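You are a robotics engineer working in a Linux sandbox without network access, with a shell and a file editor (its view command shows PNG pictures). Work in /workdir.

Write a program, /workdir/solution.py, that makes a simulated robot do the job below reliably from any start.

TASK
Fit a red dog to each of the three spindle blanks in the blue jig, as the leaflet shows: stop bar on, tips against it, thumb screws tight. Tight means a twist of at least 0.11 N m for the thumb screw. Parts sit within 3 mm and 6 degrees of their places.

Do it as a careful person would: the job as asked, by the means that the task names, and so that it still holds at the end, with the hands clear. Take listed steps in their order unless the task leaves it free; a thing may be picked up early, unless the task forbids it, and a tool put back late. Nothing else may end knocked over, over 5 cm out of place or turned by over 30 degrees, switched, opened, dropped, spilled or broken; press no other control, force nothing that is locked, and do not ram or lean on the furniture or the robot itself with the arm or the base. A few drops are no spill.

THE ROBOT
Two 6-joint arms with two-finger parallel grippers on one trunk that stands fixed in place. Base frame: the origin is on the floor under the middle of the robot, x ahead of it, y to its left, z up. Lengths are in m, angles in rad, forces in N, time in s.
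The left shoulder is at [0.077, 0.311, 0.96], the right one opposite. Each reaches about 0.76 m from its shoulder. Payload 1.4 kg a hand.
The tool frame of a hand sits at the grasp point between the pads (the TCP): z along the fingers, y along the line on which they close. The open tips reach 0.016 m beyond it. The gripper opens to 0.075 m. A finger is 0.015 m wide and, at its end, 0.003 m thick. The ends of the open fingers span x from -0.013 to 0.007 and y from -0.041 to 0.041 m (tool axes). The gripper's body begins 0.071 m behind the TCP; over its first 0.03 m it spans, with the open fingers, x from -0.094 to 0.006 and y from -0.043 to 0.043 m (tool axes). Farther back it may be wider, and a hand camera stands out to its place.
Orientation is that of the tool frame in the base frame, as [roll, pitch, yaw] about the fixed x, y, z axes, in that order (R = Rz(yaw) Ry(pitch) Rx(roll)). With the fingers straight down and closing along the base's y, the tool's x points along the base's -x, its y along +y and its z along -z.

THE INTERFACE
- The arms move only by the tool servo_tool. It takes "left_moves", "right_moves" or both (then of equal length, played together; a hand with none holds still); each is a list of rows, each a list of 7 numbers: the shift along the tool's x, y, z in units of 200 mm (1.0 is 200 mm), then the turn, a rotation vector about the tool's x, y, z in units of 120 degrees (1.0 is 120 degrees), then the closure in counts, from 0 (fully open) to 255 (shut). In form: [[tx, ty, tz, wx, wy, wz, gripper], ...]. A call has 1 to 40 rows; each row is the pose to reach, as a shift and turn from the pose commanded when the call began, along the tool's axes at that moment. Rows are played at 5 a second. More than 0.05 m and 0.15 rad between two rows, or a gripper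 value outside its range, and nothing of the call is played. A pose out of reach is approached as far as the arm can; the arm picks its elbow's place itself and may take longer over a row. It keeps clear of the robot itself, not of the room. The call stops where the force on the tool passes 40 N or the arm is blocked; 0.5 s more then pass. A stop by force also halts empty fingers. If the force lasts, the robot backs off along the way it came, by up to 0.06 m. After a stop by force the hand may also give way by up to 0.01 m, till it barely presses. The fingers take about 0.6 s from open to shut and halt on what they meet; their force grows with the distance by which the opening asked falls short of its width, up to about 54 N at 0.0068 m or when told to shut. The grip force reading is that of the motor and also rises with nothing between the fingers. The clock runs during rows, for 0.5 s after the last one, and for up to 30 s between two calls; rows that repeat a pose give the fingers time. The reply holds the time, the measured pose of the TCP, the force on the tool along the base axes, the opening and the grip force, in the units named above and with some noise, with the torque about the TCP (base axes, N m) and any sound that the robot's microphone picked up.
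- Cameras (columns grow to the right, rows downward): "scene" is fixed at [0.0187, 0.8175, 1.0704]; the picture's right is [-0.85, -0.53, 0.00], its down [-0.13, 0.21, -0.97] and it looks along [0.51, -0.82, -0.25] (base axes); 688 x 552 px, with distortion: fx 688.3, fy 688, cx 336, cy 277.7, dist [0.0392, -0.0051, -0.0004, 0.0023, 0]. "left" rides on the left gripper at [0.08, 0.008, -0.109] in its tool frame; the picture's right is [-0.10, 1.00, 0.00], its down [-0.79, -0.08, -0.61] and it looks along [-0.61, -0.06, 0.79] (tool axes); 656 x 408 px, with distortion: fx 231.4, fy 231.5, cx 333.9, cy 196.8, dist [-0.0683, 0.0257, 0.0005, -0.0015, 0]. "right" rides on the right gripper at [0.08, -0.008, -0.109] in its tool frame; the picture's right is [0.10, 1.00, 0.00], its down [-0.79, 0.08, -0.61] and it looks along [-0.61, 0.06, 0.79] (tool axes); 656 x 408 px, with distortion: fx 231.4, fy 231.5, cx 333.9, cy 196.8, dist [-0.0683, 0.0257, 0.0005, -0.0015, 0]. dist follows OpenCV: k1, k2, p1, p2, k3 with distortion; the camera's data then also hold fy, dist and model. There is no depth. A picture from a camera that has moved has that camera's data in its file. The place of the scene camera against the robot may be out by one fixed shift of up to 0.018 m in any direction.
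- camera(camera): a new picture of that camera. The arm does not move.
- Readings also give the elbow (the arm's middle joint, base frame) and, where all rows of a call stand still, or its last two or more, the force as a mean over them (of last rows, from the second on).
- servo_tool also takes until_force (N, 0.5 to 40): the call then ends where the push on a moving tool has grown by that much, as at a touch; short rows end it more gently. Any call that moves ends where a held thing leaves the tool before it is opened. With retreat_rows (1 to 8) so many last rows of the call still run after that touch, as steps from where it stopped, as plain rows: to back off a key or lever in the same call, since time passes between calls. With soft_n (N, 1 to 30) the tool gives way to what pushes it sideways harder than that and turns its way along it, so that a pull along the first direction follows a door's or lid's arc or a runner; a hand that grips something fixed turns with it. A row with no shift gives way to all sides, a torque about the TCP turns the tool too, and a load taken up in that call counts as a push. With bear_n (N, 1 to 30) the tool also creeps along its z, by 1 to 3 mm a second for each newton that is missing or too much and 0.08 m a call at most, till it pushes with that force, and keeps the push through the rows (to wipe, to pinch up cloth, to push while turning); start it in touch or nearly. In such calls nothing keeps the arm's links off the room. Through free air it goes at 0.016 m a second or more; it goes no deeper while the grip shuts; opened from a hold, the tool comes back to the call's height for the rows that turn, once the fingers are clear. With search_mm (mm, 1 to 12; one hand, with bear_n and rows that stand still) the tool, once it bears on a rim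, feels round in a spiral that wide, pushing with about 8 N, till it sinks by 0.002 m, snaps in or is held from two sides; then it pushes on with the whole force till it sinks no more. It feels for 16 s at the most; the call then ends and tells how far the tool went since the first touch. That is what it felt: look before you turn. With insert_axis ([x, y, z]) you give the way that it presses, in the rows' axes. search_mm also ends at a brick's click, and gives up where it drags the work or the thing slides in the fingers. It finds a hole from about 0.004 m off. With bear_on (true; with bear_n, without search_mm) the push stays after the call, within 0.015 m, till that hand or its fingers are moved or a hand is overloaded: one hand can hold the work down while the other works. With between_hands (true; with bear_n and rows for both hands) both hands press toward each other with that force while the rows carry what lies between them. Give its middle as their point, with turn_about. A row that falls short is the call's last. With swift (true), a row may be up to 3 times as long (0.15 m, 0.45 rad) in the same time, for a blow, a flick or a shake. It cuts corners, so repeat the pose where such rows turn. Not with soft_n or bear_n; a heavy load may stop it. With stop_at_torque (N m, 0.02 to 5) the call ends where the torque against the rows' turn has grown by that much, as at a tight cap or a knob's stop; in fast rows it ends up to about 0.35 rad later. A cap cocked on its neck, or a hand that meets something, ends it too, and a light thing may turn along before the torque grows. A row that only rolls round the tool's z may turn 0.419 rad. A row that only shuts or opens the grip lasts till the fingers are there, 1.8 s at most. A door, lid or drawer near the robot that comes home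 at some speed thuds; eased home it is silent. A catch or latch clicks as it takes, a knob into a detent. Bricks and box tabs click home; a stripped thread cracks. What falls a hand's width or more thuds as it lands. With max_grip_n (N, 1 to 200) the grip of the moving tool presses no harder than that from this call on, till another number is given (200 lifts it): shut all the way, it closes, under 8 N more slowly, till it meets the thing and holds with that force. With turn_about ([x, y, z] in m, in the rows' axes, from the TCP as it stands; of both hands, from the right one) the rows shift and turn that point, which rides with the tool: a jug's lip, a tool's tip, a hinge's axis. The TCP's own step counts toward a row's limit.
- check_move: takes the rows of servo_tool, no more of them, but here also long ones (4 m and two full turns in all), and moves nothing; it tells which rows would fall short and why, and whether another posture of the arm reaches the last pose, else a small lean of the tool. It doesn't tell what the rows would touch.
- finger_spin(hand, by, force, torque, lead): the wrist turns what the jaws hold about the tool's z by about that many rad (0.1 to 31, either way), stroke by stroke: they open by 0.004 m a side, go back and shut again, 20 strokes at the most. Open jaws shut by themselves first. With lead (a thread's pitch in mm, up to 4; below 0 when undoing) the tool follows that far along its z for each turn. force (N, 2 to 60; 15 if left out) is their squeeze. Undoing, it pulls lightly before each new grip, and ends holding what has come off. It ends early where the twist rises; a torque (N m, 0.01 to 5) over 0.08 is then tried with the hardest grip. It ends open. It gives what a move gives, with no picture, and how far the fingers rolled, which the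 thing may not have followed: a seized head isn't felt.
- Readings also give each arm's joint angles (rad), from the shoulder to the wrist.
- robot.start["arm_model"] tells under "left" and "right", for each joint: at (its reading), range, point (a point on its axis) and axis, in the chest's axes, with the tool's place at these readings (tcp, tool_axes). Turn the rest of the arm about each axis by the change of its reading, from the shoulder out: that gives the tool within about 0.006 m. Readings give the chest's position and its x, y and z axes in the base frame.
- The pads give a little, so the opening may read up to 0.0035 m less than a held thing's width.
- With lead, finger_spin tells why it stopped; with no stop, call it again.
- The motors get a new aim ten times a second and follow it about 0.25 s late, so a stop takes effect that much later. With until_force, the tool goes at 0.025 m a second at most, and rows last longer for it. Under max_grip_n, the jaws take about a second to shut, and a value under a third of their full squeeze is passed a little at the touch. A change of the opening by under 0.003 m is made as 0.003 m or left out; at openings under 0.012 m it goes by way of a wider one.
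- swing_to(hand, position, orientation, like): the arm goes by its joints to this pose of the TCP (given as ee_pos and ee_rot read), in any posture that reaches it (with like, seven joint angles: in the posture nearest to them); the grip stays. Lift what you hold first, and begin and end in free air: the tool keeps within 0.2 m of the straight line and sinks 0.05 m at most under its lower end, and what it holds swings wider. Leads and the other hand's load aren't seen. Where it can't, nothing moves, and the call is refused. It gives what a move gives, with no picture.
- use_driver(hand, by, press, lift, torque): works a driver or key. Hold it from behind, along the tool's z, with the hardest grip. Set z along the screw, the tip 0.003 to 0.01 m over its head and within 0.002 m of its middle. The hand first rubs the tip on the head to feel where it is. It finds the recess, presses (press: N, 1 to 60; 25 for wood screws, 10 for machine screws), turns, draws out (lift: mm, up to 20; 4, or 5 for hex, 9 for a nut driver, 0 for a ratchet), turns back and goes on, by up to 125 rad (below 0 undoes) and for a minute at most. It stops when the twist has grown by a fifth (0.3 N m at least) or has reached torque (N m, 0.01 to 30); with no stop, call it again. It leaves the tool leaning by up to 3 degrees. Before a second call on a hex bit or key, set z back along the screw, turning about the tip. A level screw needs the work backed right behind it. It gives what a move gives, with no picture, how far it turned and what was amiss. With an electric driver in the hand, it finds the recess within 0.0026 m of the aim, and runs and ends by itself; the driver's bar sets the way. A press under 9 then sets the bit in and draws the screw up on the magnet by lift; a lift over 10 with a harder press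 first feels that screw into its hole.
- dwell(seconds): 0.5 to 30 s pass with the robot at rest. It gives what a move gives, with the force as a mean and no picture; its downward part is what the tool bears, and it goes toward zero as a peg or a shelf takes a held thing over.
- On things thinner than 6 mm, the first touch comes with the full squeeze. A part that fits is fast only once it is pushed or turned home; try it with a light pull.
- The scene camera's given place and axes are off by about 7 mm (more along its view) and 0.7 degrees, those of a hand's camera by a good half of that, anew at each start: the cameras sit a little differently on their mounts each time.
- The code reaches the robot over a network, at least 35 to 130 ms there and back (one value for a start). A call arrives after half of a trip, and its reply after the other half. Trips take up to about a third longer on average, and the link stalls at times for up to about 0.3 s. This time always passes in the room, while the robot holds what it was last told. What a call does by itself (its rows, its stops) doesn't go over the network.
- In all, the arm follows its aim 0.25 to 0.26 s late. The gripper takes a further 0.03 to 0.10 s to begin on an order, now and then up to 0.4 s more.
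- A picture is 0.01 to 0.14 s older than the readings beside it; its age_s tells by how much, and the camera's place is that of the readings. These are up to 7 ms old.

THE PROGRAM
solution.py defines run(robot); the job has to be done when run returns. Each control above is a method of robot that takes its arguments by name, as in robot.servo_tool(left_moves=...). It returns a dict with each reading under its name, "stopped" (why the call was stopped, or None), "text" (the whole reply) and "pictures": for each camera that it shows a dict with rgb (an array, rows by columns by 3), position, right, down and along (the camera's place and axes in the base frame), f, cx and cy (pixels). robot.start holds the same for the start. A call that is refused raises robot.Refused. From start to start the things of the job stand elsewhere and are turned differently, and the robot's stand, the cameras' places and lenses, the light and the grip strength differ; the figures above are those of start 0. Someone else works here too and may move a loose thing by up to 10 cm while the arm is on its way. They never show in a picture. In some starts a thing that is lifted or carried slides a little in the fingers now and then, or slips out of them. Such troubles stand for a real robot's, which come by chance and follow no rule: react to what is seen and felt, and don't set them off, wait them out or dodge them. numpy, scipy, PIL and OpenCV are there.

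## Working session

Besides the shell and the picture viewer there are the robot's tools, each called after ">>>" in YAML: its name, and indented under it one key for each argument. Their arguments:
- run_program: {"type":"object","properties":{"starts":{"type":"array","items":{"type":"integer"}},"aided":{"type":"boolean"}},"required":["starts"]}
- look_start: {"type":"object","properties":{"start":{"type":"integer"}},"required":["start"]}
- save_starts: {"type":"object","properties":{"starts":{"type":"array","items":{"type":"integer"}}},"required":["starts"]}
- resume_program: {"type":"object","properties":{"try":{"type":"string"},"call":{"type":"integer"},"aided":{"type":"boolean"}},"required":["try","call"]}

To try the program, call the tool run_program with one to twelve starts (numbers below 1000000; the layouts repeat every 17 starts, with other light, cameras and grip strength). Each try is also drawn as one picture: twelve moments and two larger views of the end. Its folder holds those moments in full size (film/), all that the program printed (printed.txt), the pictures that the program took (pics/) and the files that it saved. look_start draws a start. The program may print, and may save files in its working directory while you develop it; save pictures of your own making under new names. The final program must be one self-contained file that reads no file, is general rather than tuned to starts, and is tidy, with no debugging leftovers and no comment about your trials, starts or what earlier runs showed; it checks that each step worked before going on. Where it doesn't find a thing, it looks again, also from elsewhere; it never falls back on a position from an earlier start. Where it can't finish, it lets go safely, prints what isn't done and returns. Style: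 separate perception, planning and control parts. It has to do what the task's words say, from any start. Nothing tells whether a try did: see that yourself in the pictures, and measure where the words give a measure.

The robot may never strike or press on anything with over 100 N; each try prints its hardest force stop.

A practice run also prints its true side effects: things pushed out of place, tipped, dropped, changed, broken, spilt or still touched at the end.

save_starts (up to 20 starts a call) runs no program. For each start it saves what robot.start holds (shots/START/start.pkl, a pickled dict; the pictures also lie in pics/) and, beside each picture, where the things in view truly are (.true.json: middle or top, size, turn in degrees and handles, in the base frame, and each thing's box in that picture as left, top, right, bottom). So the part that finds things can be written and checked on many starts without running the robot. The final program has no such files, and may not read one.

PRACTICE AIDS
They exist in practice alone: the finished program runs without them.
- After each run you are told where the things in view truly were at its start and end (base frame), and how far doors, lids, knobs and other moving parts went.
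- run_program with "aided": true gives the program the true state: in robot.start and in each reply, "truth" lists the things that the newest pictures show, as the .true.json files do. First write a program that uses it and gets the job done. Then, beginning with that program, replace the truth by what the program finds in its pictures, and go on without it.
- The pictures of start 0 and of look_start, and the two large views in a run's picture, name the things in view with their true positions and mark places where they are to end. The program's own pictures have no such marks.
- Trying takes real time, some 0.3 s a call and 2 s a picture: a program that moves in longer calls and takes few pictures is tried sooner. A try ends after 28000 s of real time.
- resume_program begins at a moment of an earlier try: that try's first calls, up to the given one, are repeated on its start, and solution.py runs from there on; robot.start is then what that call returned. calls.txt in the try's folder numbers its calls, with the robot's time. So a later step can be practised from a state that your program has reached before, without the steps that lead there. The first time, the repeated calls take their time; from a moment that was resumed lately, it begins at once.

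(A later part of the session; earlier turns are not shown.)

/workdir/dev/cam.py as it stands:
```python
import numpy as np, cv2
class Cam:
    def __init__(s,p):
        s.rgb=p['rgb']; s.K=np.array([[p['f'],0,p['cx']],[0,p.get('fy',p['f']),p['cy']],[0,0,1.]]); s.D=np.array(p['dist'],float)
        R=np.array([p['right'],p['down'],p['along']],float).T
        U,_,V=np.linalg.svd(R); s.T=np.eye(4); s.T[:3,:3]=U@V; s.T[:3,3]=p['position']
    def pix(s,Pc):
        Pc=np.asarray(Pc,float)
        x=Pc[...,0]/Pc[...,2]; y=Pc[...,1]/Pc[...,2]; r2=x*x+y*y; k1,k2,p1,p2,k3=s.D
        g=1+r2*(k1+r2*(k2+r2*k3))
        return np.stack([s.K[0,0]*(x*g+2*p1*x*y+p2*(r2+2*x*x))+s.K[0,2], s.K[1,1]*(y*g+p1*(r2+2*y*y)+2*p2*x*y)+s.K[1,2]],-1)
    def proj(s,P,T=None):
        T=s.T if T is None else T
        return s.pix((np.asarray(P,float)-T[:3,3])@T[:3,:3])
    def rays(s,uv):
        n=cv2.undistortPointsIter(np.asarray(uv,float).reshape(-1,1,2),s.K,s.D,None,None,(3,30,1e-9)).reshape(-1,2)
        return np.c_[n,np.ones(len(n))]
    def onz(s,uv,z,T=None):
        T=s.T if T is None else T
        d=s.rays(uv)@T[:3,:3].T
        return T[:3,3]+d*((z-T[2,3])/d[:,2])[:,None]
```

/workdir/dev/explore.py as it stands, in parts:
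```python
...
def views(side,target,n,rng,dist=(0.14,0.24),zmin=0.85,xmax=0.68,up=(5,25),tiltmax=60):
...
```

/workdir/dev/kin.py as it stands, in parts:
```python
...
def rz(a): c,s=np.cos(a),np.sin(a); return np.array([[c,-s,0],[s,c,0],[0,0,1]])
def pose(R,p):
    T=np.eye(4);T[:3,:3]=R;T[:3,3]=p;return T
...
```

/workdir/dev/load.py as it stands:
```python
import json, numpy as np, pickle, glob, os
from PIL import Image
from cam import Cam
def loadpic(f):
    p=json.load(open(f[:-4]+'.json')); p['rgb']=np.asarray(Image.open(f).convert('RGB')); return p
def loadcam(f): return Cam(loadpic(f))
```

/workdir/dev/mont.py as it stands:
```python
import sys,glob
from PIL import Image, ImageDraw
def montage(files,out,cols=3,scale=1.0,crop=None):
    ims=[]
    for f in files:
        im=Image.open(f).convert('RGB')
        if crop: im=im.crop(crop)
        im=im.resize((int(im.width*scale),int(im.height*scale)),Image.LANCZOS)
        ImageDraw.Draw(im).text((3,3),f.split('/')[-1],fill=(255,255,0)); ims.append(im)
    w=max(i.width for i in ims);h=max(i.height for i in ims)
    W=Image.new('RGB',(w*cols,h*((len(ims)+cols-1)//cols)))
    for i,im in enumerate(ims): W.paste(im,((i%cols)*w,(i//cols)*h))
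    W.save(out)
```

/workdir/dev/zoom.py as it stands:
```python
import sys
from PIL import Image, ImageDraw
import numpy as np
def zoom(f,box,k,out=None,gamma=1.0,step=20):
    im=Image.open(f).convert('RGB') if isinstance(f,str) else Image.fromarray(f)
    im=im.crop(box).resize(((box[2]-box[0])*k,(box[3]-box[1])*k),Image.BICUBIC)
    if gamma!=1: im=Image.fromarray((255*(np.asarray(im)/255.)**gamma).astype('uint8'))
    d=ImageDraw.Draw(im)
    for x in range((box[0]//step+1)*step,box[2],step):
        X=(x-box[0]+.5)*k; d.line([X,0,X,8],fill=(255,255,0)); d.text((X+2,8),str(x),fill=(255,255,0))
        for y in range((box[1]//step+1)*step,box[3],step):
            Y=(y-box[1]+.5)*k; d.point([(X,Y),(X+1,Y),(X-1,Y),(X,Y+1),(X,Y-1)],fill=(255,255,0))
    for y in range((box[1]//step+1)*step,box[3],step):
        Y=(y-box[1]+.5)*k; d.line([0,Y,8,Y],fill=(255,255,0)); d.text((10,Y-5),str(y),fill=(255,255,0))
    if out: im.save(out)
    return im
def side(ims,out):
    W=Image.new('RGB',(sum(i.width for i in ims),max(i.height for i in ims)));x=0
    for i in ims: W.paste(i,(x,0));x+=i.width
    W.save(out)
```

```bash
cd /workdir; cat > dev/vis0.py <<'E'
"""dev: parametric shapes + edge measurement + bundle adjustment"""
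import numpy as np, cv2
from scipy.spatial import ConvexHull, cKDTree
from scipy.spatial.transform import Rotation as Rot
from kin import pose, rx, ry, rz
inv=np.linalg.inv
def unit(v): v=np.asarray(v,float); return v/np.linalg.norm(v,axis=-1,keepdims=True)
def across(a):
    u=unit(np.cross(a,np.eye(3)[np.argmin(np.abs(a))])); return u,np.cross(a,u)
class Shape:
    def __init__(s,step=2.0,counts=None,solids=True):
        s.step=step; s.P=[];s.D=[];s.r=[];s.id=[];s.solids=[];s.counts=[];s.given=counts;s.want=solids
    def n(s,length,least=1):
        n=s.given[len(s.counts)] if s.given else max(least,int(round(length/s.step))); s.counts.append(n); return n
    def add(s,P,D,r=0.):
        s.id.append(np.full(len(P),len(s.P))); s.P.append(P); s.D.append(np.broadcast_to(D,P.shape)); s.r.append(np.broadcast_to(r,len(P)))
    def line(s,a,b,r=0.,r1=None):
        a,b=np.array(a,float),np.array(b,float); n=s.n(np.linalg.norm(b-a)); t=(np.arange(n)+.5)/n
        s.add(a+t[:,None]*(b-a),unit(b-a),r if r1 is None else r+(r1-r)*t)
    def loop(s,pts,closed=True):
        for i in range(len(pts)-(not closed)): s.line(pts[i],pts[(i+1)%len(pts)])
    def ring(s,c,axis,r,a0=0,a1=2*np.pi,basis=None):
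        u,v=basis or across(unit(axis)); n=s.n((a1-a0)*r,8); t=a0+(np.arange(n)[:,None]+.5)*(a1-a0)/n
        s.add(np.array(c)+r*(np.cos(t)*u+np.sin(t)*v),-np.sin(t)*u+np.cos(t)*v)
    def solid(s,pts):
        if s.want: s.solids.append(np.unique(ConvexHull(np.array(pts,float)).equations.round(6),axis=0)*[1,1,1,.001])
    def prism(s,pts,off,foot=True,solid=True):
        a=np.array(pts,float); b=a+off
        if foot: s.loop(a)
        s.loop(b)
        for p,q in zip(a,b): s.line(p,q)
        if solid: s.solid(np.r_[a,b])
    def box(s,x,y,z,foot=True,solid=True):
        s.prism([(x[0],y[0],z[0]),(x[1],y[0],z[0]),(x[1],y[1],z[0]),(x[0],y[1],z[0])],[0,0,z[1]-z[0]],foot,solid)
    def rod(s,a,b,r,ends=(1,1),sides=True):
        a,b=np.array(a,float),np.array(b,float); ax=unit(b-a)
        if sides: s.line(a,b,r); s.line(a,b,-r)
        for e,c in zip(ends,(a,b)):
            if e: s.ring(c,ax,r)
        u,v=across(ax); t=np.arange(16)[:,None]*np.pi/8; o=r*(np.cos(t)*u+np.sin(t)*v); s.solid(np.r_[a+o,b+o])
    def done(s):
        s.P=np.concatenate(s.P)/1000; s.D=np.concatenate(s.D); s.r=np.concatenate(s.r)/1000; s.id=np.concatenate(s.id); return s
def points(sh,eye,k=slice(None)):
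    P,D,r=sh.P[k],sh.D[k],sh.r[k]
    v=eye-P; v=v-D*(v*D).sum(1,keepdims=True); d=np.linalg.norm(v,axis=1,keepdims=True)+1e-9; v=v/d
    q=np.clip(np.abs(r)[:,None]/d,0,1)
    return P+r[:,None]*np.sqrt(1-q*q)*np.cross(D,v)+np.abs(r)[:,None]*q*v
def hidden(solids,eye,P,grow=-0.00012):
    out=np.zeros(len(P),bool); d=P-eye
    for E in solids:
        num=-(E[:,:3]@eye+E[:,3]-grow); den=d@E[:,:3].T
        with np.errstate(divide='ignore',invalid='ignore'): t=num/den
        t0=np.where(den<0,t,0).max(1); t1=np.where(den>0,t,1).min(1)
        out|=(np.maximum(t0,0)<np.minimum(t1,1))
    return out
def app(T,P): return P@T[:3,:3].T+T[:3,3]
def visible(cam,scene,mask=None,clear=2.5):
    """scene: list of (shape, T_cam_obj). returns per object idx, uv, normal"""
    out=[]; H,W=cam.rgb.shape[:2]
    for sh,T in scene:
        eye=inv(T)[:3,3]; Pc=app(T,points(sh,eye)); k=np.nonzero((Pc[:,2]>0.02)&(np.hypot(Pc[:,0],Pc[:,1])<2*Pc[:,2]))[0]
        uv=cam.pix(Pc[k]); ok=(uv[:,0]>2)&(uv[:,1]>2)&(uv[:,0]<W-3)&(uv[:,1]<H-3); k,uv=k[ok],uv[ok]
        if mask is not None: ok=~mask[uv[:,1].round().astype(int),uv[:,0].round().astype(int)]; k,uv=k[ok],uv[ok]
        for s2,T2 in scene:
            I=inv(T2); ok=~hidden(s2.solids,I[:3,3],app(I,Pc[k])); k,uv=k[ok],uv[ok]
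        t=cam.pix(Pc[k]+1e-4*sh.D[k]@T[:3,:3].T)-uv; t=t/(np.linalg.norm(t,axis=1,keepdims=True)+1e-12)
        out.append([k,uv,np.c_[-t[:,1],t[:,0]]])
    if clear:
        U=np.concatenate([o[1] for o in out]); N=np.concatenate([o[2] for o in out]); ID=np.concatenate([sc[0].id[o[0]]+1000*i for i,(o,sc) in enumerate(zip(out,scene))])
        bad=np.zeros(len(U),bool)
        if len(U):
            pr=cKDTree(U).query_pairs(clear+2,output_type='ndarray'); pr=np.r_[pr,pr[:,::-1]]; a,b=pr.T; d=U[b]-U[a]; dn=np.abs((d*N[a]).sum(1)); dt=np.abs(d[:,0]*N[a,1]-d[:,1]*N[a,0])
            bad[a[(ID[a]!=ID[b])&(dn<clear)&(dn>0.3)&(dt<2)&(np.abs((N[a]*N[b]).sum(1))>0.8)]]=True
        i=0
        for o in out:
            ok=~bad[i:i+len(o[0])]; i+=len(ok); o[:]=[x[ok] for x in o]
    return out
def measure(img,uv,n,R,floor=2.0):
    """offset along n of the best edge, and its weight"""
    if not len(uv): return np.zeros(0),np.zeros(0)
    s=np.arange(-R-1.5,R+1.51,.5); t=np.c_[n[:,1],-n[:,0]]; prof=0
    for k in(-1,0,1):
        Q=((uv+k*t)[:,None]+s[None,:,None]*n[:,None]).astype(np.float32)
        prof=prof+cv2.remap(img,Q[...,0],Q[...,1],cv2.INTER_CUBIC,borderMode=cv2.BORDER_REPLICATE)/3
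    g=np.linalg.norm(prof[:,3:]-prof[:,:-3],axis=2)/1.5; s=(s[3:]+s[:-3])/2
    a,b,c=g[:,:-2],g[:,1:-1],g[:,2:]; pk=(b>=a)&(b>c)&(b>floor)
    off=s[1:-1]+.25*(a-c)/np.minimum(a-2*b+c,-1e-6)
    sc=np.where(pk,b/(b+12)*np.exp(-.5*(s[1:-1]/(0.8*R))**2),0); j=sc.argmax(1); i=np.arange(len(uv))
    return np.where(sc[i,j]>0,off[i,j],0),np.where(sc[i,j]>0,b[i,j]**2/(b[i,j]**2+64),0)
def nudge(T,x,c=None):
    c=T[:3,3] if c is None else c; R=Rot.from_rotvec(x[:3]).as_matrix()
    return pose(R@T[:3,:3],R@(T[:3,3]-c)+c+x[3:])
def fit(cam,scene,mask=None,Rs=(8,6,4,3,2,2),img=None):
    """rigid fit of the whole scene; returns scene, quality"""
    img=cam.rgb.astype(np.float32) if img is None else img
    for R in Rs:
        V=visible(cam,scene,mask,clear=2.5 if R<4 else 0)
        Pc=np.concatenate([app(T,points(sh,inv(T)[:3,3],v[0])) for (sh,T),v in zip(scene,V)]); uv=np.concatenate([v[1] for v in V]); n=np.concatenate([v[2] for v in V])
        if len(uv)<12: return scene,0,0
        e,w=measure(img,uv,n,R); c=Pc.mean(0)
        G=np.stack([((cam.pix(Pc+1e-5*a)-uv)*n).sum(1)/1e-5 for a in np.eye(3)],1); Jm=np.c_[np.cross(Pc-c,G),G]
        x=np.zeros(6)
        for sg in(R,R/2,R/4,R/6,R/6):
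            ww=w/(1+((e-Jm@x)/sg)**2)**2; x=np.linalg.solve((Jm.T*ww)@Jm+np.diag([300.]*3+[1e4]*3),(Jm.T*ww)@e)
        scene=[(sh,nudge(T,x,c)) for sh,T in scene]
    r=e-Jm@x
    return scene,float(np.mean((np.abs(r)<.7)&(w>.1))),len(r)
def grip_mask(side):
    m=np.zeros((408,656),np.uint8)
    p=np.array([(272,158),(284,185),(286,285),(322,262),(390,262),(378,150),(395,148),(490,235),(512,272),(470,340),(430,408),(225,408),(155,275),(225,195)])
    if side=='right': p=np.c_[668-p[:,0],p[:,1]]
    cv2.fillPoly(m,[p],1); return cv2.dilate(m,np.ones((9,9)))>0
def draw(cam,scene,mask=None,box=None,k=3,gamma=.8):
    from PIL import Image, ImageDraw
    box=box or (0,0,cam.rgb.shape[1],cam.rgb.shape[0])
    im=Image.fromarray((255*(cam.rgb/255.)**gamma).astype('uint8')).crop(box); im=im.resize((im.width*k,im.height*k),Image.BICUBIC); d=ImageDraw.Draw(im)
    for v in visible(cam,scene,mask,clear=0):
        for u in (v[1]-box[:2]+.5)*k-.5: d.ellipse([u[0]-.8,u[1]-.8,u[0]+.8,u[1]+.8],fill=(255,0,255))
    return im
def bundle(build,par,free,views,iters=6,Rs=None,prior=None,verbose=True):
    """build(par,counts,solids)->list of (shape,T_world_obj); views: list of [cam,T_cam_world,mask]"""
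    for it in range(iters):
        R=(Rs or [4,3,2,2,2,2,2,2,2,2])[it]
        base=build(par,None,True); cnt=[b[0].counts for b in base]
        alt=[build({**par,k:par[k]+.02},cnt,False) for k in free]
        rows=[]
        for cam,T,mask in views:
            scene=[(sh,T@M) for sh,M in base]; V=visible(cam,scene,mask)
            get=lambda B: np.concatenate([app(T@M,points(sh,inv(T@M)[:3,3],v[0])) for (sh,M),v in zip(B,V)])
            Pc=get(base); uv=np.concatenate([v[1] for v in V]); n=np.concatenate([v[2] for v in V])
            e,w=measure(cam.rgb.astype(np.float32),uv,n,R); c=Pc.mean(0)
            G=np.stack([((cam.pix(Pc+1e-5*a)-uv)*n).sum(1)/1e-5 for a in np.eye(3)],1); Jm=np.c_[np.cross(Pc-c,G),G]
            Jp=np.stack([((get(B)-Pc)*G).sum(1)/.02 for B in alt],1)
            rows.append((e,w,Jm,Jp,c))
        xp=np.zeros(len(free)); xs=[np.zeros(6) for _ in rows]
        for sg in(R/2,R/3,R/4,R/5,R/5):
            A=np.eye(len(free))*.5; b=np.zeros(len(free)); keep=[]
            for (e,w,Jm,Jp,c),x in zip(rows,xs):
                ww=w/(1+((e-Jm@x-Jp@xp)/sg)**2)**2; Hi=inv((Jm.T*ww)@Jm+np.diag([300.]*3+[1e4]*3)); C=(Jm.T*ww)@Jp; g=(Jm.T*ww)@e
                A+=(Jp.T*ww)@Jp-C.T@Hi@C; b+=(Jp.T*ww)@e-C.T@Hi@g; keep.append((Hi,C,g))
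            xp=np.linalg.solve(A,b); xs=[Hi@(g-C@xp) for Hi,C,g in keep]
        par={**par,**{k:par[k]+float(d) for k,d in zip(free,xp)}}
        q=[]
        for v,x,(e,w,Jm,Jp,c) in zip(views,xs,rows):
            v[1]=nudge(v[1],x,c); r=e-Jm@x-Jp@xp; q.append(np.mean((abs(r)<.5)&(w>.1)))
    if verbose:
        sd=.3*np.sqrt(np.diag(inv(A))); print(' '.join('%s=%.2f(%.2f)'%(k,par[k],s) for k,s in zip(free,sd))); print('inl',np.round(q,2))
    return par
def search(cam,scene,mask,span=24,step=3):
    """image-shift search (camera rotation)"""
    V=visible(cam,scene,mask,clear=0); uv=np.concatenate([v[1] for v in V]); n=np.concatenate([v[2] for v in V])
    if len(uv)<30: return []
    im=cv2.GaussianBlur(cam.rgb.astype(np.float32),(0,0),1.5); gx=cv2.Sobel(im,-1,1,0)/8; gy=cv2.Sobel(im,-1,0,1)/8; H,W=im.shape[:2]; out=[]
    Pc=np.concatenate([app(T,points(sh,inv(T)[:3,3],v[0])) for (sh,T),v in zip(scene,V)])[::3]; n=n[::3]
    for a in np.arange(-span,span+1,step):
      for b in np.arange(-span,span+1,step):
        for c in(-8,0,8):
            R=Rot.from_rotvec(np.array([a,b,c])/231).as_matrix(); u=cam.pix(Pc@R.T).round().astype(int); x=u[:,0].clip(0,W-1); y=u[:,1].clip(0,H-1)
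            g=np.linalg.norm(gx[y,x]*n[:,:1]+gy[y,x]*n[:,1:],axis=1); out.append((np.mean(g/(g+5)),R))
    out.sort(key=lambda o:-o[0]); return [[(sh,pose(R,np.zeros(3))@T) for sh,T in scene] for _,R in out[:6]]
E
cat > dev/models0.py <<'E'
from vis0 import *
from types import SimpleNamespace as NS
JIG=dict(sp=50,zb=12,zs=44.7,zp=41.7,zpin=68.2,ypin=23.8,xpin=25,hl=68,hl2=68,yp0=16.6,yp1=30.6,ys0=-9.8,ys1=9.8,y10=-21.9,y11=-27.3,y20=-78.4,y21=-83.9,hp=65,zv=56,bx=86,by0=46.1,by1=-117.5,bo=7.9,sx=2.8,sy=5.2,vw=6,vd=5,rpin=3.8,rtop=2.6,ch=2,rb=4,zbolt=1)
def jig(par,counts=None,solids=True):
    p=NS(**par); s=Shape(2.5,counts,solids)
    s.box((-p.bx,p.bx),(p.by1,p.by0),(0,p.zb),foot=False)
    s.box((-p.hl,p.hl),(p.ys0,p.ys1),(p.zb,p.zs),foot=False); s.box((-p.hl2,p.hl2),(p.yp0,p.yp1),(p.zb,p.zp),foot=False)
    for x in(-p.sp,0,p.sp): s.loop([(x-p.sx,-p.sy,p.zs),(x+p.sx,-p.sy,p.zs),(x+p.sx,p.sy,p.zs),(x-p.sx,p.sy,p.zs)])
    for x in(-p.xpin,p.xpin):
        s.rod((x,p.ypin,p.zp),(x,p.ypin,p.zpin-p.ch),p.rpin,(0,1)); s.ring((x,p.ypin,p.zpin),(0,0,1),p.rtop)
    for y0,y1 in((p.y10,p.y11),(p.y20,p.y21)):
        top=[(-p.hp,p.zv)]
        for x in(-p.sp,0,p.sp): top+=[(x-p.vw,p.zv),(x,p.zv-p.vd),(x+p.vw,p.zv)]
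        top+=[(p.hp,p.zv)]
        s.prism([(x,y0,z) for x,z in [(-p.hp,p.zb)]+top+[(p.hp,p.zb)]],[0,y1-y0,0],solid=False)
        for i in range(0,12,3):
            part=top[max(i-1,0):i+3]; s.solid([(x,y,z) for y in(y0,y1) for x,z in part+[(part[0][0],0),(part[-1][0],0)]])
        s.solid([(x,y,z) for y in(y0,y1) for x in(-p.hp,p.hp) for z in(0,p.zv-p.vd)])
    for x in(-p.bx+p.bo,p.bx-p.bo):
        for y in(p.by0-p.bo,p.by1+p.bo): s.ring((x,y,p.zb+p.zbolt),(0,0,1),p.rb)
    return s.done()
E
cat > dev/fitjig.py <<'E'
from load import *; from models0 import *; from zoom import side
par={k:v*1.14 for k,v in JIG.items()}; par['sp']=57
J=pose(rz(np.radians(1.6)),[0.535,0.04,0.74]); sh=jig(par); views=[]
fs=sorted(glob.glob('/workdir/runs/004_start3/pics/*_left.png'))[1:15]+sorted(glob.glob('/workdir/runs/004_start3/pics/*_right.png'))[1:11]
for f in fs:
    c=loadcam(f); m=grip_mask('left' if 'left' in f else 'right')
    best=max((fit(c,s,m) for s in search(c,[(sh,inv(c.T)@J)],m,30)),key=lambda r:r[1])
    Jw=c.T@best[0][0][1]; print(f[-13:],'%.2f'%best[1],best[2],Jw[:3,3].round(4),Rot.from_matrix(Jw[:3,:3]).as_euler('xyz',degrees=True).round(1))
    if best[1]>.35: c.name=f; views.append([c,best[0][0][1],m])
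b=lambda p,c,s:[(jig(p,c and c[0],s),np.eye(4))]
par=bundle(b,par,[k for k in par if k not in('sp','zs')],views,8)
pickle.dump((par,views),open('jigfit.pkl','wb'))
sh=jig(par)
side([draw(views[i][0],[(sh,views[i][1])],views[i][2],box,4) for i,box in((7,(250,0,500,200)),(5,(240,0,490,200)))],'/workdir/pics/a.png')
E
cd dev; time python3 fitjig.py
```

```text
/003_left.png 0.88 979 [0.5392 0.0314 0.7349] [-1.8 -0.2  1.5]
/007_left.png 0.88 974 [0.5383 0.0345 0.7311] [-2.1 -0.1  1.5]
/010_left.png 0.87 818 [0.541  0.0298 0.733 ] [-2.  -0.6  1.4]
/014_left.png 0.91 906 [0.5407 0.0282 0.7391] [-1.7  0.1  1.4]
/017_left.png 0.87 983 [0.5406 0.031  0.7404] [-0.3  0.6  1.4]
/021_left.png 0.90 930 [0.5366 0.0295 0.739 ] [-1.6  0.4  1.1]
/024_left.png 0.83 811 [0.537  0.0328 0.7345] [-1.9  0.   0.9]
/028_left.png 0.88 899 [0.5365 0.0362 0.7333] [-1.7  0.5  1.2]
/031_left.png 0.86 800 [0.5352 0.0388 0.7337] [-1.2  1.   1. ]
/035_left.png 0.92 928 [0.5404 0.0433 0.7358] [-0.8  0.2  1.7]
/038_left.png 0.83 814 [0.5391 0.0408 0.7354] [-1.2  0.6  1.4]
/041_left.png 0.88 847 [0.5373 0.0389 0.7337] [-0.7  0.9  1.1]
/045_left.png 0.82 596 [0.5447 0.0448 0.7376] [-0.5 -0.   1.8]
/048_left.png 0.91 1045 [0.5356 0.0371 0.7314] [-1.9 -0.3  1.2]
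095_right.png 0.57 851 [0.5487 0.0471 0.7311] [-1.8 -4.5  2.1]
099_right.png 0.61 824 [0.5549 0.0433 0.7489] [-0.8 -4.7  1.6]
102_right.png 0.59 789 [0.552  0.041  0.7425] [-1.4 -3.5  2.4]
106_right.png 0.88 853 [0.5441 0.0302 0.7352] [-1.8  0.2  2.8]
109_right.png 0.85 852 [0.5384 0.0438 0.7286] [-0.1 -1.6  4.1]
113_right.png 0.91 1036 [0.5322 0.0489 0.726 ] [ 0.4 -3.4  3.9]
116_right.png 0.47 593 [0.5314 0.049  0.7578] [ 1.7 -1.7  2.9]
120_right.png 0.75 793 [0.5365 0.0671 0.7323] [ 1.  -1.9  4.1]
123_right.png 0.91 917 [0.5479 0.0557 0.7331] [-0.4 -1.5  3.4]
127_right.png 0.39 747 [0.5437 0.0562 0.7476] [ 2.8 -1.2  0.9]
zb=14.53(0.03) zp=47.80(0.02) zpin=77.28(0.06) ypin=27.07(0.02) xpin=28.49(0.02) hl=77.46(0.02) hl2=77.43(0.03) yp0=18.76(0.02) yp1=34.82(0.02) ys0=-11.38(0.02) ys1=11.50(0.02) y10=-24.63(0.02) y11=-31.14(0.02) y20=-88.85(0.03) y21=-95.30(0.03) hp=73.55(0.02) zv=64.11(0.02) bx=97.66(0.02) by0=52.91(0.03) by1=-131.84(0.04) bo=9.58(0.02) sx=3.43(0.01) sy=6.48(0.02) vw=7.17(0.01) vd=7.35(0.04) rpin=4.12(0.01) rtop=2.58(0.03) ch=1.69(0.07) rb=4.54(0.02) zbolt=2.43(0.05)
inl [0.94 0.91 0.88 0.94 0.91 0.92 0.88 0.91 0.95 0.91 0.8  0.9  0.89 0.9
 0.58 0.48 0.56 0.93 0.92 0.93 0.31 0.91 0.93 0.31]
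real	0m12.632s
user	0m12.427s
sys	0m0.276s
```

View /workdir/pics/a.png

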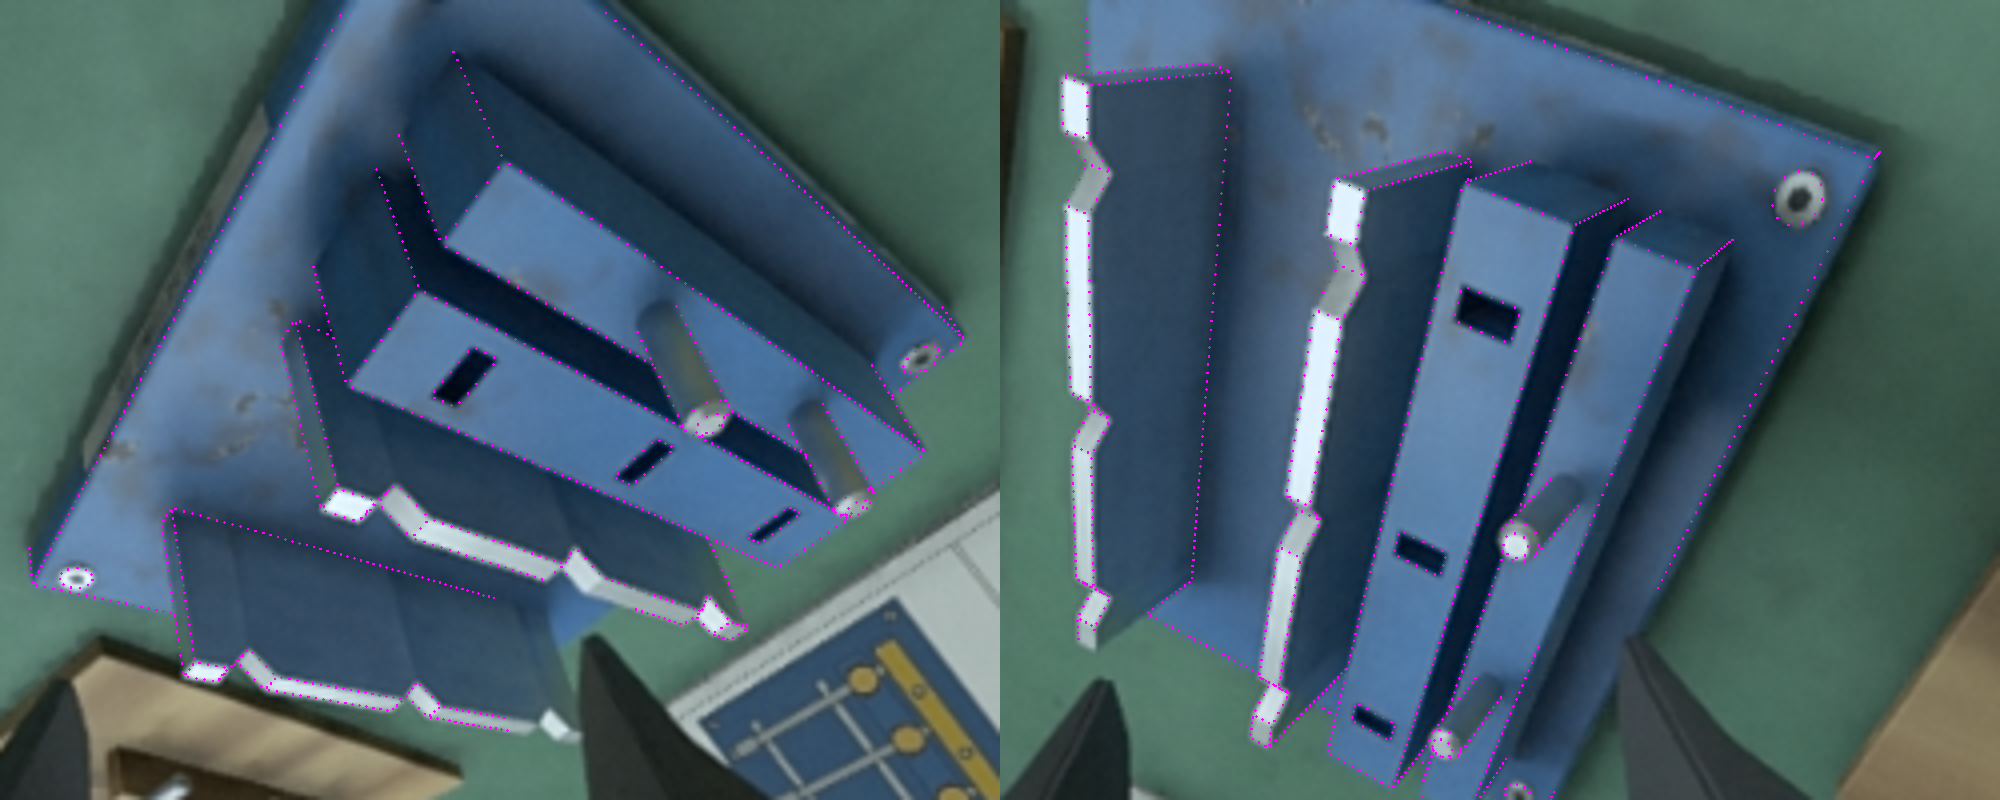

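```bash
cd /workdir; python3 -c "
import sys; sys.path.insert(0,'dev')
from mont import *
f=sorted(glob.glob('runs/004_start3/pics/*_left.png'))[15:]
g=sorted(glob.glob('runs/004_start3/pics/*_right.png'))[11:]
montage(f[:12]+g[:6],'pics/a.png',3,1.0,(0,0,656,250))
"
```

```text
(no output)
```

View /workdir/pics/a.png

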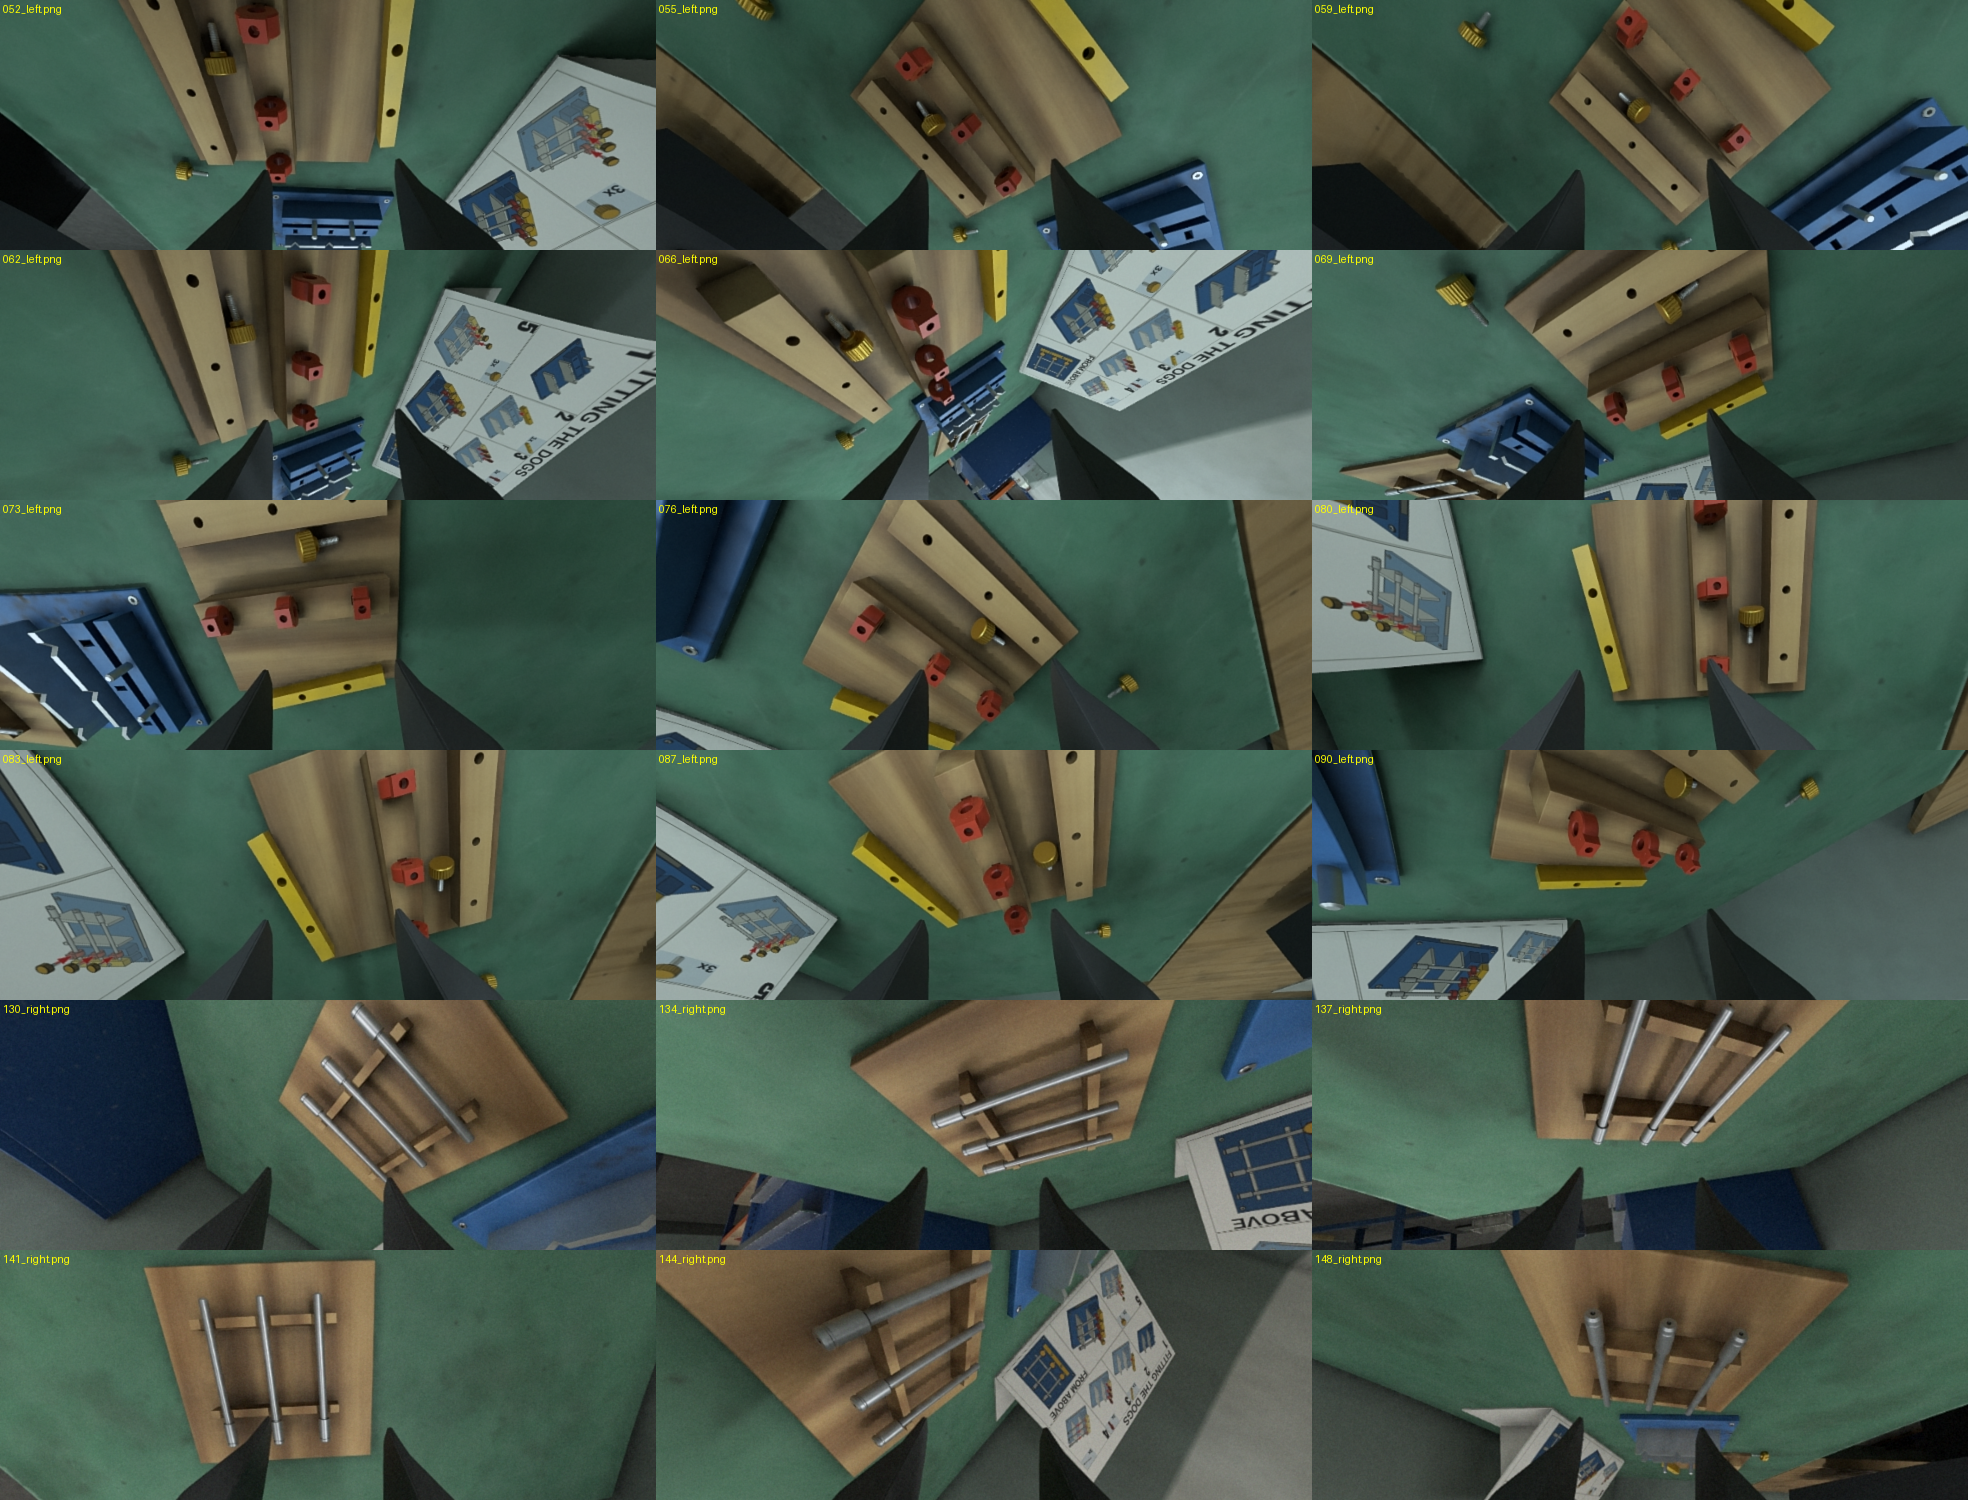

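```bash
cd /workdir; python3 -c "
import sys; sys.path.insert(0,'dev')
from zoom import *
d='runs/004_start3/pics/'
side([zoom(d+'066_left.png',(150,20,310,170),5,gamma=.7),zoom(d+'144_right.png',(150,10,270,160),5,gamma=.7),zoom(d+'069_left.png',(110,10,200,90),6,gamma=.7)],'pics/a.png')
"
```

```text
(no output)
```

View /workdir/pics/a.png

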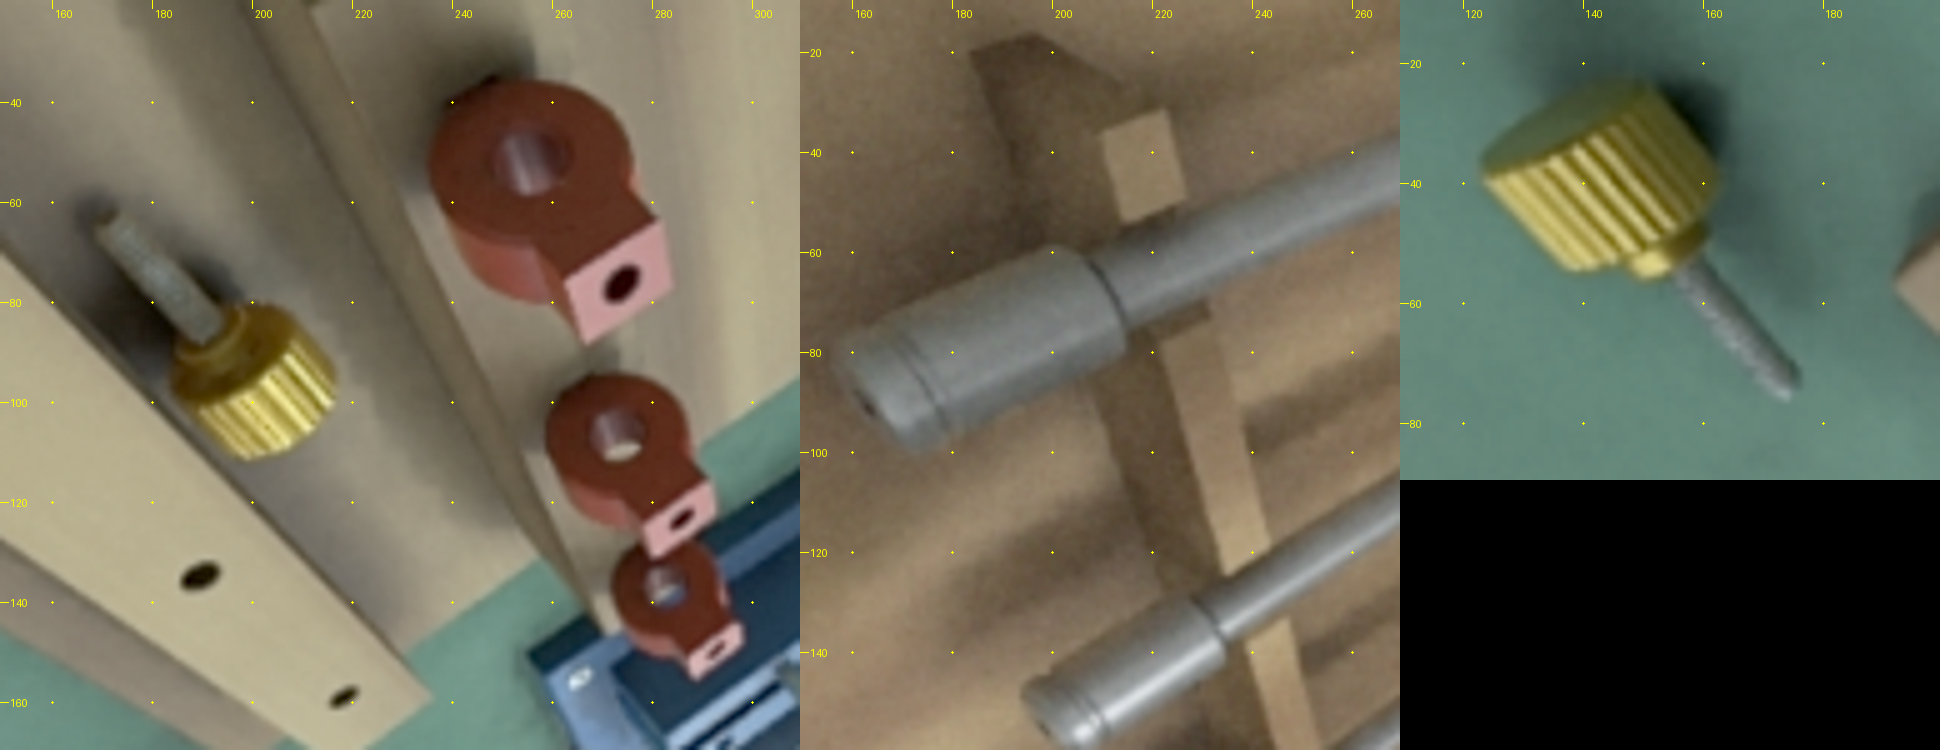

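```bash
cd /workdir; cat >> dev/models0.py <<'E'
JIG=dict(sp=56,zb=14.2,zs=50.06,zp=46.96,zpin=75.9,ypin=26.6,xpin=28,hl=76,hl2=76,yp0=18.4,yp1=34.2,ys0=-11.2,ys1=11.3,y10=-24.2,y11=-30.6,y20=-87.3,y21=-93.6,hp=72.3,zv=63,bx=96,by0=52,by1=-129.5,bo=9.4,sx=3.37,sy=6.37,vw=7,vd=7.2,rpin=4.05,rtop=2.5,ch=1.7,rb=4.5,zbolt=2.4)
DB=dict(dbx=100,dby=105,dbz=10,drx=90,dry=13,drz=46,srx=90,sry0=-83,sry1=-57,srz=32,shx=60,shy=-70,shr=3)
def dogboard(par,counts=None,solids=True):
    p=NS(**par); s=Shape(3,counts,solids)
    s.box((-p.dbx,p.dbx),(-p.dby,p.dby),(0,p.dbz),foot=False)
    s.box((-p.drx,p.drx),(-p.dry,p.dry),(p.dbz,p.drz),foot=False)
    s.box((-p.srx,p.srx),(p.sry0,p.sry1),(p.dbz,p.srz),foot=False)
    for x in(-p.shx,0,p.shx): s.ring((x,p.shy,p.srz),(0,0,1),p.shr)
    return s.done()
DOG=dict(gt=6,gr=12.5,gb=4.6,gw=6.5,gh=16,gs=2.5,gtw=3,gtt=6,gl=45)
def dog(par,counts=None,solids=True):
    p=NS(**par); s=Shape(1,counts,solids); Y,Z=np.eye(3)[1:]
    a=np.arccos(p.gw/p.gr); b=np.arccos(p.gtw/p.gr); zt=p.gr*np.sin(a); zl=-p.gr*np.sin(b)
    for x in(-p.gt,p.gt):
        s.ring((x,0,0),None,p.gr,-b,a,(Y,Z)); s.ring((x,0,0),None,p.gr,np.pi-a,np.pi+b,(Y,Z)); s.ring((x,0,0),(1,0,0),p.gb)
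        for y in(-1,1): s.line((x,y*p.gw,zt),(x,y*p.gw,p.gh)); s.line((x,y*p.gtw,zl),(x,y*p.gtw,-p.gl))
    s.rod((-p.gt,0,0),(p.gt,0,0),p.gr,(0,0))
    sq=[(-1,-1),(1,-1),(1,1),(-1,1)]
    s.loop([(x*p.gt,y*p.gw,p.gh) for x,y in sq]); s.ring((0,0,p.gh),Z,p.gs); s.loop([(x*p.gt,y*p.gtw,-p.gl) for x,y in sq])
    s.solid([(x*p.gt,y*p.gw,z) for x,y in sq for z in(0,p.gh)]); s.solid([(x*p.gt,y*p.gtw,z) for x,y in sq for z in(0,-p.gl)])
    return s.done()
BAR=dict(aw=8,al=70,ah=11,ay=28,ar=4.4)
def bar(par,counts=None,solids=True):
    p=NS(**par); s=Shape(2,counts,solids); s.box((-p.aw,p.aw),(-p.al,p.al),(-p.ah,p.ah))
    for y in(-p.ay,p.ay):
        for z in(-p.ah,p.ah): s.ring((0,y,z),(0,0,1),p.ar)
    return s.done()
SCREW=dict(hr=11,hh=12,cr=5.5,cz=15.5,tr=2.5,tl=35)
def screw(par,counts=None,solids=True):
    p=NS(**par); s=Shape(1,counts,solids)
    s.rod((0,0,0),(0,0,-p.hh),p.hr); s.rod((0,0,-p.hh),(0,0,-p.cz),p.cr,(0,1)); s.rod((0,0,-p.cz),(0,0,-p.tl),p.tr,(0,1))
    return s.done()
BLANK=dict(kr=4,kR=6,kl=140,kc=118)
def blank(par,counts=None,solids=True):
    p=NS(**par); s=Shape(1.5,counts,solids)
    s.rod((0,0,0),(0,0,p.kc),p.kr,(1,0)); s.rod((0,0,p.kc),(0,0,p.kl),p.kR)
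    return s.done()
BB=dict(bbx=100,bby=105,bbz=10,r0=-50,r1=-42,r2=42,r3=50,rl=63,rz=31,rv=6)
def blankboard(par,counts=None,solids=True):
    p=NS(**par); s=Shape(3,counts,solids)
    s.box((-p.bbx,p.bbx),(-p.bby,p.bby),(0,p.bbz),foot=False)
    for x in((p.r0,p.r1),(p.r2,p.r3)):
        for y in((-p.rl,-50-p.rv),(-50+p.rv,-p.rv),(p.rv,50-p.rv),(50+p.rv,p.rl)):
            s.loop([(x[0],y[0],p.rz),(x[1],y[0],p.rz),(x[1],y[1],p.rz),(x[0],y[1],p.rz)]); s.solid([(a,b,c) for a in x for b in y for c in(0,p.rz)])
        s.box(x,(-p.rl,p.rl),(p.rz-7,p.bbz),foot=False,solid=False); s.solid([(a,b,c) for a in x for b in(-p.rl,p.rl) for c in(0,p.rz-7)])
    return s.done()
def place(par,pre):
    g=lambda k:par.get(pre+k,0.)
    return pose(rz(np.radians(g('yaw')))@ry(np.radians(g('pitch')))@rx(np.radians(g('roll'))),np.array([g('x'),g('y'),g('z')])/1000)
E
cat > dev/fitdog.py <<'E'
from load import *; from models0 import *; from zoom import side
par={**JIG,**DB,**DOG,**BAR,**SCREW}
def put(pre,**k): par.update({pre+a:b for a,b in k.items()})
put('J',x=539,y=36,z=740,yaw=1.4); put('B',x=465,y=249,z=740,yaw=-86.8); put('A',x=566,y=269,z=761,yaw=13)
put('G0',x=-60,z=58); put('G1',x=0,z=58); put('G2',x=60,z=58)
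def build(p,c,s,extra=True):
    c=iter(c or [None]*20); B=place(p,'B'); o=[(dogboard(p,next(c),s),B),(bar(p,next(c),s),place(p,'A'))]
    o+=[(dog(p,next(c),s),B@place(p,'G%d'%i)) for i in range(3)]
    if extra: o+=[(jig(p,next(c),s),place(p,'J'))]
    return o
views=[]
for f in sorted(glob.glob('/workdir/runs/004_start3/pics/*_left.png'))[1:]:
    c=loadcam(f); m=grip_mask('left'); sc=[(sh,inv(c.T)@M) for sh,M in build(par,None,True)]
    best=max((fit(c,s,m) for s in search(c,sc,m,27)[:3]),key=lambda r:r[1])
    if best[1]>.3: c.name=f; views.append([c,best[0][0][1]@inv(place(par,'B')),m])
par=bundle(build,par,['Jx','Jy','Jyaw','Ax','Ay','Ayaw','drx','dry','srx','sry0','sry1','srz','shx','shy'],views,6,[8,8,6,4,3,3])
free=[k for k in par if k not in ('dbx','dby','Bx','By','Bz','Byaw','Jz','dbz','gtt','gl') and k not in SCREW]
par=bundle(build,par,free,views,5)
pickle.dump((par,views),open('dogfit.pkl','wb'))
sc=build(par,None,True)
side([draw(views[i][0],[(sh,views[i][1]@M) for sh,M in sc],views[i][2],box,4) for i,box in((18,(120,0,370,200)),(20,(170,0,420,220)))],'/workdir/pics/a.png')
E
cd dev; time python3 fitdog.py
```

```text
Jx=539.43(0.03) Jy=37.12(0.02) Jyaw=0.27(0.01) Ax=566.75(0.02) Ay=268.83(0.02) Ayaw=13.01(0.02) drx=85.45(0.03) dry=13.91(0.01) srx=85.21(0.03) sry0=-84.40(0.02) sry1=-56.25(0.01) srz=32.38(0.03) shx=60.17(0.04) shy=-70.35(0.04)
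inl [0.6  0.62 0.52 0.82 0.63 0.67 0.74 0.9  0.95 0.88 0.79 0.87 0.55 0.9
 0.71 0.64 0.6  0.65 0.7  0.58 0.59 0.64 0.76 0.8  0.71 0.65]
sp=55.14(0.02) zb=12.21(0.03) zs=47.59(0.03) zp=44.60(0.03) zpin=73.11(0.06) ypin=26.17(0.03) xpin=27.57(0.02) hl=74.93(0.02) hl2=74.91(0.02) yp0=18.14(0.02) yp1=33.68(0.02) ys0=-11.01(0.02) ys1=11.12(0.02) y10=-23.82(0.02) y11=-30.12(0.02) y20=-85.94(0.03) y21=-92.19(0.03) hp=71.13(0.02) zv=60.30(0.03) bx=94.45(0.02) by0=51.32(0.03) by1=-127.53(0.04) bo=9.27(0.02) sx=3.33(0.01) sy=6.28(0.02) vw=6.94(0.02) vd=7.12(0.04) rpin=3.98(0.01) rtop=2.50(0.03) ch=1.63(0.06) rb=4.36(0.02) zbolt=2.44(0.05) drx=85.08(0.02) dry=13.92(0.01) drz=46.63(0.03) srx=85.14(0.02) sry0=-84.21(0.01) sry1=-56.10(0.01) srz=32.83(0.03) shx=60.12(0.03) shy=-70.16(0.02) shr=3.40(0.02) gt=5.85(0.01) gr=12.06(0.01) gb=4.31(0.02) gw=7.09(0.01) gh=16.60(0.02) gs=2.79(0.01) gtw=4.05(0.05) aw=8.10(0.01) al=70.01(0.03) ah=10.98(0.02) ay=27.59(0.03) ar=4.27(0.02) Jx=538.97(0.03) Jy=37.67(0.03) Jyaw=-0.29(0.01) Ax=566.49(0.02) Ay=268.77(0.03) Az=761.65(0.04) Ayaw=12.68(0.02) G0x=-60.29(0.02) G0z=58.97(0.03) G1x=-0.10(0.02) G1z=58.90(0.03) G2x=60.05(0.02) G2z=58.87(0.03)
inl [0.87 0.87 0.86 0.89 0.85 0.85 0.88 0.91 0.94 0.91 0.83 0.92 0.87 0.9
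 0.89 0.87 0.86 0.87 0.89 0.9  0.89 0.81 0.88 0.92 0.84 0.84]
real	0m24.584s
user	0m25.235s
sys	0m0.264s
```

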